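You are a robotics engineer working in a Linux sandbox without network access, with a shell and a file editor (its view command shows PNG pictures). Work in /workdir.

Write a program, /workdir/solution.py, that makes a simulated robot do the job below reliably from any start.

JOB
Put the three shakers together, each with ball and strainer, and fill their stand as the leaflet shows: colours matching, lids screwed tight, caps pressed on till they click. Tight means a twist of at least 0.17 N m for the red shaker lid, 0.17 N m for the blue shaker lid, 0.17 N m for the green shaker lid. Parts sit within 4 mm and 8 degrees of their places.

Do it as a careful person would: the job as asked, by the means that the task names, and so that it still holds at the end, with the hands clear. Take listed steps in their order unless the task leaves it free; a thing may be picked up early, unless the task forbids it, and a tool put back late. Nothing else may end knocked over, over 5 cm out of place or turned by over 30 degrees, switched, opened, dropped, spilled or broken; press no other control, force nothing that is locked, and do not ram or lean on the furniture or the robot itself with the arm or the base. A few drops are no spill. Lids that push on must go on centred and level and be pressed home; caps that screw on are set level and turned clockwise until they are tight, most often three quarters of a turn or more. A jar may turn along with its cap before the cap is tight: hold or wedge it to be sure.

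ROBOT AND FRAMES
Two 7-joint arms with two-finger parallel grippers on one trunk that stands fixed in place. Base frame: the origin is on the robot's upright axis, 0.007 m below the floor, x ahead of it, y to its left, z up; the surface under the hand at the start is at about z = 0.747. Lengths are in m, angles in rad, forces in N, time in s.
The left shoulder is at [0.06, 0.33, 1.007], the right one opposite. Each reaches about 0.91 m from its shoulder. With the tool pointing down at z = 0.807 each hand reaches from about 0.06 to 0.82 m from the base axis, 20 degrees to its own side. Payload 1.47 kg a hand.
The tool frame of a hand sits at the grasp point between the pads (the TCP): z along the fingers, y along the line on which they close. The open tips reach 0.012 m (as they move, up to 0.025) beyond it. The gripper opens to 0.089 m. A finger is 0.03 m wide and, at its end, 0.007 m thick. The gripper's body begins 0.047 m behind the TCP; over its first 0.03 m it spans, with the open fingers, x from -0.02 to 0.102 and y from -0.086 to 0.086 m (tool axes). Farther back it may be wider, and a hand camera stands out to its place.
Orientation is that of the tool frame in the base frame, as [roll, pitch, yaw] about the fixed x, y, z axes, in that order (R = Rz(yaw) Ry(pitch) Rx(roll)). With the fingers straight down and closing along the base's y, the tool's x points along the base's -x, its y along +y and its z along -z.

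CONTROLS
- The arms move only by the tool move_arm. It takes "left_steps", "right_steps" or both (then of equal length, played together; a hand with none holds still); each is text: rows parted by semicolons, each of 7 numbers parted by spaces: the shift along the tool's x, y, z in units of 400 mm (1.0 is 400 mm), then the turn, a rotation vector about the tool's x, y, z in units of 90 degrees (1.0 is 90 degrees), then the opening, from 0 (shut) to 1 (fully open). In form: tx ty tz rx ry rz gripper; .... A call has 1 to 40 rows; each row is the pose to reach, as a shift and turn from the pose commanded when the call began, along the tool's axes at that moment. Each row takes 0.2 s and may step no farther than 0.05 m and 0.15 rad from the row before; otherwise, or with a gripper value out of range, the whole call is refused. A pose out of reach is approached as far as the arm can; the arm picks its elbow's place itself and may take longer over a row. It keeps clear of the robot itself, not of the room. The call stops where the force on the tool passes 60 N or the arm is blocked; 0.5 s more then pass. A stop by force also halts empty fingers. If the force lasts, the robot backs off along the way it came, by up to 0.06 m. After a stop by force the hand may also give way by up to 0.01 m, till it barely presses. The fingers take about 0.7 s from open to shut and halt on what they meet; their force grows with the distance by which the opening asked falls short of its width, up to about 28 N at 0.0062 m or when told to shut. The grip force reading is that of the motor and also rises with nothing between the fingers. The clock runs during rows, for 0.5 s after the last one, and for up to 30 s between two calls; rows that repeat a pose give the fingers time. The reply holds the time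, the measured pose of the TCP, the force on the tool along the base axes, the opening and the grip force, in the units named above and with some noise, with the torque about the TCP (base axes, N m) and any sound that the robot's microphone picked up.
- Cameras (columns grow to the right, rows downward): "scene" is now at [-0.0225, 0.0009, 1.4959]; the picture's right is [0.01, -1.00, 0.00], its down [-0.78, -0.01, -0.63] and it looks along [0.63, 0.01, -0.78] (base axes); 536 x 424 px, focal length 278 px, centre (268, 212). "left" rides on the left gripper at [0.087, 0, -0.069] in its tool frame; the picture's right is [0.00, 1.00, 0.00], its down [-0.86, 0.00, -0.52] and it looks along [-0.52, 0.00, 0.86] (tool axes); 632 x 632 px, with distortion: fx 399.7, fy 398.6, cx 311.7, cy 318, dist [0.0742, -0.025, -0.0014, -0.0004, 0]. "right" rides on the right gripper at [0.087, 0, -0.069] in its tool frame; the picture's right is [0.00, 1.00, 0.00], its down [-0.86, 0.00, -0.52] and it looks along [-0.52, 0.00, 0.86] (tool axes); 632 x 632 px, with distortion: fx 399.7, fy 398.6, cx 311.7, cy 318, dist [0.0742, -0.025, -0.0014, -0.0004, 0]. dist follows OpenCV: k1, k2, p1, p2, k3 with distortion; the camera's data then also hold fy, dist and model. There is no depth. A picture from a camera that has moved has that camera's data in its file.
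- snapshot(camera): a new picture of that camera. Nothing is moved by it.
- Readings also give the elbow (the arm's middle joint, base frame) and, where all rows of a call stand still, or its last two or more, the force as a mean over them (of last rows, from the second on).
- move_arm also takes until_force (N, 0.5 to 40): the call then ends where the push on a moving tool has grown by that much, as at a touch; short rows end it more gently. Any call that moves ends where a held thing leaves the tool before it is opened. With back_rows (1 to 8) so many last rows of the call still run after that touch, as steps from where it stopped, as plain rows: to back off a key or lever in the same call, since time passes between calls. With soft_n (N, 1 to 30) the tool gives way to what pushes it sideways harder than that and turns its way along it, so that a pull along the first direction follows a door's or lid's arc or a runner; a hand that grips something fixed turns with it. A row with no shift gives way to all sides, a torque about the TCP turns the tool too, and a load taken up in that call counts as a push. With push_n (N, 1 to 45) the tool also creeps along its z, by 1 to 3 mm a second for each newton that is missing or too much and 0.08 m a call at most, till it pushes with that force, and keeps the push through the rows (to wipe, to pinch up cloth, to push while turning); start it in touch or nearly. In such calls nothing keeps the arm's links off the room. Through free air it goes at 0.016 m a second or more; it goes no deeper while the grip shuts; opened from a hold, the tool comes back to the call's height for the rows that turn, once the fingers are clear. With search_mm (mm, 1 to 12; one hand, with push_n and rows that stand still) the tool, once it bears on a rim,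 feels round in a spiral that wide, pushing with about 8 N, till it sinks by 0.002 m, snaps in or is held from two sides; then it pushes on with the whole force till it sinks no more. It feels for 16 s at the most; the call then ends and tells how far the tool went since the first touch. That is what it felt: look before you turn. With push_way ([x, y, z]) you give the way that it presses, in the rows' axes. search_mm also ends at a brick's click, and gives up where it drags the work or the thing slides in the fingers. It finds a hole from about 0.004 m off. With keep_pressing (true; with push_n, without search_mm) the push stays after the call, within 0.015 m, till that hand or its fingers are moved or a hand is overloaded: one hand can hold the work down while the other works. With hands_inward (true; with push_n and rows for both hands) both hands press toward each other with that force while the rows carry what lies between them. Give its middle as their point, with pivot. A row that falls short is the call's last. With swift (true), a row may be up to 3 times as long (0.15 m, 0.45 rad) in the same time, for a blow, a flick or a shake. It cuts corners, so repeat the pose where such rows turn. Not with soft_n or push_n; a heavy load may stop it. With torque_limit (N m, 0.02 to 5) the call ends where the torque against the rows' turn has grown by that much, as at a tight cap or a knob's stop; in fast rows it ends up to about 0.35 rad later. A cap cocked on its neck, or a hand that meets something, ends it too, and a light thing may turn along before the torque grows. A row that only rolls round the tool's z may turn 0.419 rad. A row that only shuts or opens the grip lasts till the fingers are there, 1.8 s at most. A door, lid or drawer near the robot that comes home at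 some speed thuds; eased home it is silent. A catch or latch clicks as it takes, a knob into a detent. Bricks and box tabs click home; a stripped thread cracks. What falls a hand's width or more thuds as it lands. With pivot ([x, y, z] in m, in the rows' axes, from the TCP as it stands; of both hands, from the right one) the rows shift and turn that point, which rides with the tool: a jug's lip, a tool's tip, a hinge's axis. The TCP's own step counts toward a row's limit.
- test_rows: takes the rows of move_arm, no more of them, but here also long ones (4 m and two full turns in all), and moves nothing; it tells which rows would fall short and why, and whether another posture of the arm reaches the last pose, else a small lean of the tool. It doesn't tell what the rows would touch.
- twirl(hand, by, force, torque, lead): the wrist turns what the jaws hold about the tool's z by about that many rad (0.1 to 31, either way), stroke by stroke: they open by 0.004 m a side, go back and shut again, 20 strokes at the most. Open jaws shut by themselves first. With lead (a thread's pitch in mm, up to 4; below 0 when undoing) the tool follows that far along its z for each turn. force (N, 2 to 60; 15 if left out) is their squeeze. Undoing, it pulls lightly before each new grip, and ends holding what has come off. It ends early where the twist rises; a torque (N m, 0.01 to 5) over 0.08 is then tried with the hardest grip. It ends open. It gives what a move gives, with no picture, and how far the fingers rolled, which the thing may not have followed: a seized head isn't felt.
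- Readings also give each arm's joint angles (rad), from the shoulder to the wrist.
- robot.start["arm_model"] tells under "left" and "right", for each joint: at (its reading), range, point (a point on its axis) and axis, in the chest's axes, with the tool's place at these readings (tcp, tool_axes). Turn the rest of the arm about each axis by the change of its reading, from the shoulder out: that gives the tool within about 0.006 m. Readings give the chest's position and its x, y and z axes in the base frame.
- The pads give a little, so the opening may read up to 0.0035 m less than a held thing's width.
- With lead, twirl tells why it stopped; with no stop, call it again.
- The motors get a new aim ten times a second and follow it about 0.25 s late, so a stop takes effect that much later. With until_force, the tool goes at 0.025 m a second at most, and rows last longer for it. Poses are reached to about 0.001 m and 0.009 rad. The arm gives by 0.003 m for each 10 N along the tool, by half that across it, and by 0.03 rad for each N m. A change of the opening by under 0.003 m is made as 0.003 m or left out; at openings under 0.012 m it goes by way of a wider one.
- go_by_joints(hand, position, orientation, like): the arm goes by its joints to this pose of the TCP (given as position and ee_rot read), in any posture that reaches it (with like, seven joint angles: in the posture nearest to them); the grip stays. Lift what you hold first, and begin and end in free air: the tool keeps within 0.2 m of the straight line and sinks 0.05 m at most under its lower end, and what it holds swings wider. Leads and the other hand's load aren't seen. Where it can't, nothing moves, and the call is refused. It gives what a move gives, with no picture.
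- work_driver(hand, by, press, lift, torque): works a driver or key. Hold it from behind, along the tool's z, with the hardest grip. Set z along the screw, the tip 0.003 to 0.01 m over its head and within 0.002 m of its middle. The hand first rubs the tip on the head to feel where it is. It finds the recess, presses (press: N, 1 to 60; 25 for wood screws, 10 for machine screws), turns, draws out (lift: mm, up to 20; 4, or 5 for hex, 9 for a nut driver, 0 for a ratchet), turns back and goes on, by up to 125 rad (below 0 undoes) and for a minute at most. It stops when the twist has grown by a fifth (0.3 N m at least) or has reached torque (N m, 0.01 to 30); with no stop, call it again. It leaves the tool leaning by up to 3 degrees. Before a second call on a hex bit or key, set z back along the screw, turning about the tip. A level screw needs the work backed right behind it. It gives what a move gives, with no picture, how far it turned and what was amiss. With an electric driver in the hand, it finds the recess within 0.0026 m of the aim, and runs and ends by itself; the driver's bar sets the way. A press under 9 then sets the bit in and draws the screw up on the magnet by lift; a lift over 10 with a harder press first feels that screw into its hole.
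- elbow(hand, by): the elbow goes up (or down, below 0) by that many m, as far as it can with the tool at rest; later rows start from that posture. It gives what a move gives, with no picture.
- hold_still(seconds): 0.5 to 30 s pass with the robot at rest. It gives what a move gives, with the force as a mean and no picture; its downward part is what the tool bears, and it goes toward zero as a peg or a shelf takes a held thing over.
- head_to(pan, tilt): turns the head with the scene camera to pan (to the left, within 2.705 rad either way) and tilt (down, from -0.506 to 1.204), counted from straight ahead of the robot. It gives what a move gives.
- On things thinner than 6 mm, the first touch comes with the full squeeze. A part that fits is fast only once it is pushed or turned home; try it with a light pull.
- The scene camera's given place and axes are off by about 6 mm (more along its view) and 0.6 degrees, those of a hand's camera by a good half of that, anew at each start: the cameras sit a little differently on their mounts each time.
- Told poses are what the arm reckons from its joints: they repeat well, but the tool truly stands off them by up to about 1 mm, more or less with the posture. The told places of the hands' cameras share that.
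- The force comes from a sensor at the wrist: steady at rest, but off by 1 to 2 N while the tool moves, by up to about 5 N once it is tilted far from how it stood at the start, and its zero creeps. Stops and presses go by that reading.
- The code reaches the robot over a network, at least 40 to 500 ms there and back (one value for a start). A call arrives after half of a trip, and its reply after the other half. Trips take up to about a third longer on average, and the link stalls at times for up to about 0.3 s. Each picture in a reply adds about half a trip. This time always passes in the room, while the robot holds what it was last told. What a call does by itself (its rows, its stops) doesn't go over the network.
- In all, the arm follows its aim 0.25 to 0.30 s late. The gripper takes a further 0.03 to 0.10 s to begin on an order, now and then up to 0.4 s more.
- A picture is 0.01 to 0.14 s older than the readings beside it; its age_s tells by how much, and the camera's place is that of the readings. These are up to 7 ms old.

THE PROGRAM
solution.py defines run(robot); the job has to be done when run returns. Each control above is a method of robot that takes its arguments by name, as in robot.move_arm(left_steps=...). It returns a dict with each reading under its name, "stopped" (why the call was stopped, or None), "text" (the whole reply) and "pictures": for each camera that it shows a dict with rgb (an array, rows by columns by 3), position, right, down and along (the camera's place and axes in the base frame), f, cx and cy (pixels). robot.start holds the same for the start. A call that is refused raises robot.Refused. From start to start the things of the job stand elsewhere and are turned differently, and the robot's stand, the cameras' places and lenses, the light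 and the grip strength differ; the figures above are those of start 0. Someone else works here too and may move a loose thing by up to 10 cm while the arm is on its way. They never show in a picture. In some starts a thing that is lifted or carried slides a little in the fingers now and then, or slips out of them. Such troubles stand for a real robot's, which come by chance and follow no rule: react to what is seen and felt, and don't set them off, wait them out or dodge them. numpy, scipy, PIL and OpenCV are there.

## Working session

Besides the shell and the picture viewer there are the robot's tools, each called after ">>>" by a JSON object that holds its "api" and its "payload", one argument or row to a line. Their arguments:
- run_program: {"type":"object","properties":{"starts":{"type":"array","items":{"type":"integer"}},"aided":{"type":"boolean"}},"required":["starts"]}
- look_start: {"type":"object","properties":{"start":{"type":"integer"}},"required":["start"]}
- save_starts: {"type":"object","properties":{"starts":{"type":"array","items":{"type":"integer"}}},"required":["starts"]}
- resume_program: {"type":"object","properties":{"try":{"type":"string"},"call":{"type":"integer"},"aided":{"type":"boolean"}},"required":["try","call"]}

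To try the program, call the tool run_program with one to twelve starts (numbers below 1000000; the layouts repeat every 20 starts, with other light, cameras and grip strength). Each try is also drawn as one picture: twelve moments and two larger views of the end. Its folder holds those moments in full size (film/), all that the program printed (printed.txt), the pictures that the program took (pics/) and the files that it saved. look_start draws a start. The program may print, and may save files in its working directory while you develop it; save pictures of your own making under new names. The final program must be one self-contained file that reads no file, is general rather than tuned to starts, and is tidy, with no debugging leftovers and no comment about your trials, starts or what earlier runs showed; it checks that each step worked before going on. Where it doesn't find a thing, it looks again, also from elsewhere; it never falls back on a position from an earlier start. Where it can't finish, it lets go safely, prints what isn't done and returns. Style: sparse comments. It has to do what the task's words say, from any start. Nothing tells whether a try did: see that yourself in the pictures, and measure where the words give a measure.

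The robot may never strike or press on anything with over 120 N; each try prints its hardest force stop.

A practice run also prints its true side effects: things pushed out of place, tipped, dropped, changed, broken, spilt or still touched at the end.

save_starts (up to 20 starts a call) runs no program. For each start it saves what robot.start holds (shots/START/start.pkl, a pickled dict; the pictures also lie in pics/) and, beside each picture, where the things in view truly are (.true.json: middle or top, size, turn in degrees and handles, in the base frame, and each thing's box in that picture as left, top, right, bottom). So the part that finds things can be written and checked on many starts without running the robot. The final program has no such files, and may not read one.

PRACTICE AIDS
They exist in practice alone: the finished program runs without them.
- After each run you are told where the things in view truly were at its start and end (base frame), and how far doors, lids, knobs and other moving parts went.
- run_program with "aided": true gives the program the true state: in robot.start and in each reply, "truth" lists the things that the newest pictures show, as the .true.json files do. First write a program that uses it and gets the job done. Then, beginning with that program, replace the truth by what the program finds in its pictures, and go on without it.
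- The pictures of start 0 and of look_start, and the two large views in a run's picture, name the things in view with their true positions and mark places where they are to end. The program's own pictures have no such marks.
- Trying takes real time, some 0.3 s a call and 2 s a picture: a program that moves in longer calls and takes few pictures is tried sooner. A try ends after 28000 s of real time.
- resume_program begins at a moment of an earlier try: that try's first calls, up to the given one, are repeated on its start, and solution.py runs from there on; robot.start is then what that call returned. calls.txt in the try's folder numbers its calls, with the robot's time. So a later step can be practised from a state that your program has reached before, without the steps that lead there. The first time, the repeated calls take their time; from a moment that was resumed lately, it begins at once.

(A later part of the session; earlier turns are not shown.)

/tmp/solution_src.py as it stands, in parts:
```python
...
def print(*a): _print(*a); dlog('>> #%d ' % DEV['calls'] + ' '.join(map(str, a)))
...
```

>>> {"api": "resume_program", "payload": {
  "try": "056_start164",
  "call": 132
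}}

```text
start 164: the program ran to its end; ended at 273 s after 0 calls; force stops 0; side effects: sk ball1 on the floor; picture: runs/057_start164/film.png
truly, at the start (base frame, m): shaker stand middle [0.743, 0.136, 0.762], turned -96.0 degrees; red shaker cup middle [0.541, 0.298, 0.824], turned -86.0 degrees; whisk ball middle [0.772, 0.46, 0.764], turned -122.0 degrees; strainer middle [0.623, 0.43, 0.757], turned 43.0 degrees; blue shaker cup middle [0.619, 0.106, 0.824], turned 95.0 degrees; whisk ball middle [0.639, 0.351, 0.764], turned -168.0 degrees; strainer middle [0.493, 0.002, 0.757], turned -34.0 degrees; green shaker cup middle [0.685, 0.522, 0.824], turned -101.0 degrees; whisk ball middle [0.805, 0.376, 0.764], turned 64.0 degrees; strainer middle [0.58, 0.188, 0.757], turned 57.0 degrees; whey tub middle [0.497, -0.249, 0.788], turned 145.0 degrees; red shaker lid middle [0.711, -0.126, 0.767], turned 74.0 degrees; red spout cap middle [0.547, 0.113, 0.756], turned 36.0 degrees; blue shaker lid middle [0.495, -0.1, 0.767], turned -51.0 degrees; blue spout cap middle [0.633, -0.272, 0.756], turned 115.0 degrees; green shaker lid middle [0.605, -0.119, 0.767], turned 142.0 degrees
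truly, at the end (base frame, m): shaker stand middle [0.743, 0.136, 0.762], turned -96.0 degrees; red shaker cup middle [0.758, 0.27, 0.832], turned -88.0 degrees; whisk ball middle [0.755, 0.271, 0.776], turned -33.0 degrees; strainer middle [0.623, 0.43, 0.757], turned 43.0 degrees; blue shaker cup middle [0.748, 0.181, 0.832], turned 104.0 degrees; whisk ball middle [0.498, 0.448, 0.765], turned -96.0 degrees; strainer middle [0.493, 0.002, 0.757], turned -34.0 degrees; green shaker cup middle [0.737, 0.091, 0.832], turned -138.0 degrees; whisk ball middle [0.75, 0.179, 0.776], turned 163.0 degrees; strainer middle [0.58, 0.188, 0.757], turned 57.0 degrees; whey tub middle [0.497, -0.249, 0.788], turned 145.0 degrees; red shaker lid middle [0.711, -0.126, 0.767], turned 74.0 degrees; red spout cap middle [0.547, 0.113, 0.756], turned 36.0 degrees; blue shaker lid middle [0.495, -0.1, 0.767], turned -51.0 degrees; blue spout cap middle [0.633, -0.272, 0.756], turned 115.0 degrees; green shaker lid middle [0.605, -0.119, 0.767], turned 142.0 degrees
['time_s: 273.1', 'left_position: [0.6742, 0.1612, 0.9652]', 'left_ee_rot: [3.138, -0.398, -0.258]', 'left_contact_force: [0.0, 0.0, 0.3]', 'left_torque: [-0.01, -0.01, -0.01]', 'left_width: 0.0', 'left_finger_force: 21.6', "left joints allow a turn about the tool's z of: [3.665, -3.665]", 'heard: thud', 'stopped in row 13 (left hand): the held thing left the tool; the commanded pose is now the measured one']
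```

>>> {"api": "resume_program", "payload": {
  "try": "055_start151",
  "call": 122
}}

```text
start 151: the program ran to its end; ended at 273 s after 0 calls; force stops 0; side effects: sk ball1 on the floor; picture: runs/058_start151/film.png
truly, at the start (base frame, m): shaker stand middle [0.683, 0.132, 0.749], turned -82.0 degrees; red shaker cup middle [0.646, 0.412, 0.81], turned -174.0 degrees; whisk ball middle [0.505, 0.501, 0.75], turned 44.0 degrees; strainer middle [0.417, 0.207, 0.743], turned -50.0 degrees; blue shaker cup middle [0.438, 0.335, 0.81], turned 96.0 degrees; whisk ball middle [0.407, 0.413, 0.75], turned 128.0 degrees; strainer middle [0.51, -0.007, 0.743], turned -30.0 degrees; green shaker cup middle [0.59, 0.488, 0.81], turned 138.0 degrees; whisk ball middle [0.518, 0.16, 0.75], turned 56.0 degrees; strainer middle [0.49, 0.256, 0.743], turned 107.0 degrees; whey tub middle [0.512, 0.072, 0.775], turned 17.0 degrees; red shaker lid middle [0.73, -0.243, 0.754], turned -112.0 degrees; red spout cap middle [0.58, 0.154, 0.742], turned -44.0 degrees; blue shaker lid middle [0.515, -0.206, 0.754], turned 49.0 degrees; blue spout cap middle [0.569, -0.095, 0.742], turned -74.0 degrees; green shaker lid middle [0.66, -0.136, 0.754], turned 169.0 degrees
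truly, at the end (base frame, m): shaker stand middle [0.683, 0.132, 0.749], turned -82.0 degrees; red shaker cup middle [0.665, 0.265, 0.818], turned -177.0 degrees; whisk ball middle [0.667, 0.266, 0.762], turned 63.0 degrees; strainer middle [0.417, 0.207, 0.743], turned -50.0 degrees; blue shaker cup middle [0.678, 0.176, 0.818], turned 59.0 degrees; whisk ball middle [0.404, 0.302, 0.754], turned 56.0 degrees; strainer middle [0.51, -0.007, 0.743], turned -30.0 degrees; green shaker cup middle [0.689, 0.087, 0.818], turned 101.0 degrees; whisk ball middle [0.518, 0.16, 0.75], turned 56.0 degrees; strainer middle [0.49, 0.256, 0.743], turned 107.0 degrees; whey tub middle [0.512, 0.072, 0.775], turned 17.0 degrees; red shaker lid middle [0.73, -0.243, 0.754], turned -112.0 degrees; red spout cap middle [0.58, 0.154, 0.742], turned -44.0 degrees; blue shaker lid middle [0.515, -0.206, 0.754], turned 49.0 degrees; blue spout cap middle [0.569, -0.095, 0.742], turned -74.0 degrees; green shaker lid middle [0.66, -0.136, 0.754], turned 169.0 degrees
['time_s: 272.9', 'left_position: [0.4962, 0.3214, 0.9457]', 'left_ee_rot: [3.14, 0.002, 0.042]', 'left_contact_force: [0.7, 0.2, 0.4]', 'left_torque: [-0.04, 0.09, -0.01]', 'left_width: 0.0', 'left_finger_force: 22.2', "left joints allow a turn about the tool's z of: [3.142, -2.967]", 'heard: thud', 'stopped in row 11 (left hand): the held thing left the tool; the commanded pose is now the measured one']
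```

```bash
cd /workdir; cp dev/final_054.py solution.py; cmp solution.py runs/056_start168/solution.py && echo same
```

```text
same
```

```bash
cd /workdir; cmp solution.py runs/056_start168/solution.py && cmp solution.py runs/055_start141/solution.py && echo "identical to the tested file"; python3 -B -c "import solution; print(solution.run)"; grep -cE '#DEV|open\(|pickle|truth|imwrite' solution.py; wc -l solution.py
```

```text
identical to the tested file
<function run at 0x7f976b342f20>
0
1825 solution.py
```

```bash
cd /workdir && cmp solution.py dev/final_054.py && echo identical && wc -l solution.py && python3 -c "import ast;ast.parse(open('solution.py').read());print('parses')" && grep -nE "open\(|pickle|imread|imwrite|truth|np\.load|np\.save" solution.py | head; grep -nE "^(import|from) " solution.py
```

```text
identical
1825 solution.py
parses
2:from collections import Counter
3:from contextlib import contextmanager, suppress
4:from dataclasses import dataclass, field, replace
5:from functools import cache, partial
6:from itertools import product, takewhile
8:import cv2
9:import numpy as np
10:from scipy.spatial.transform import Rotation
```

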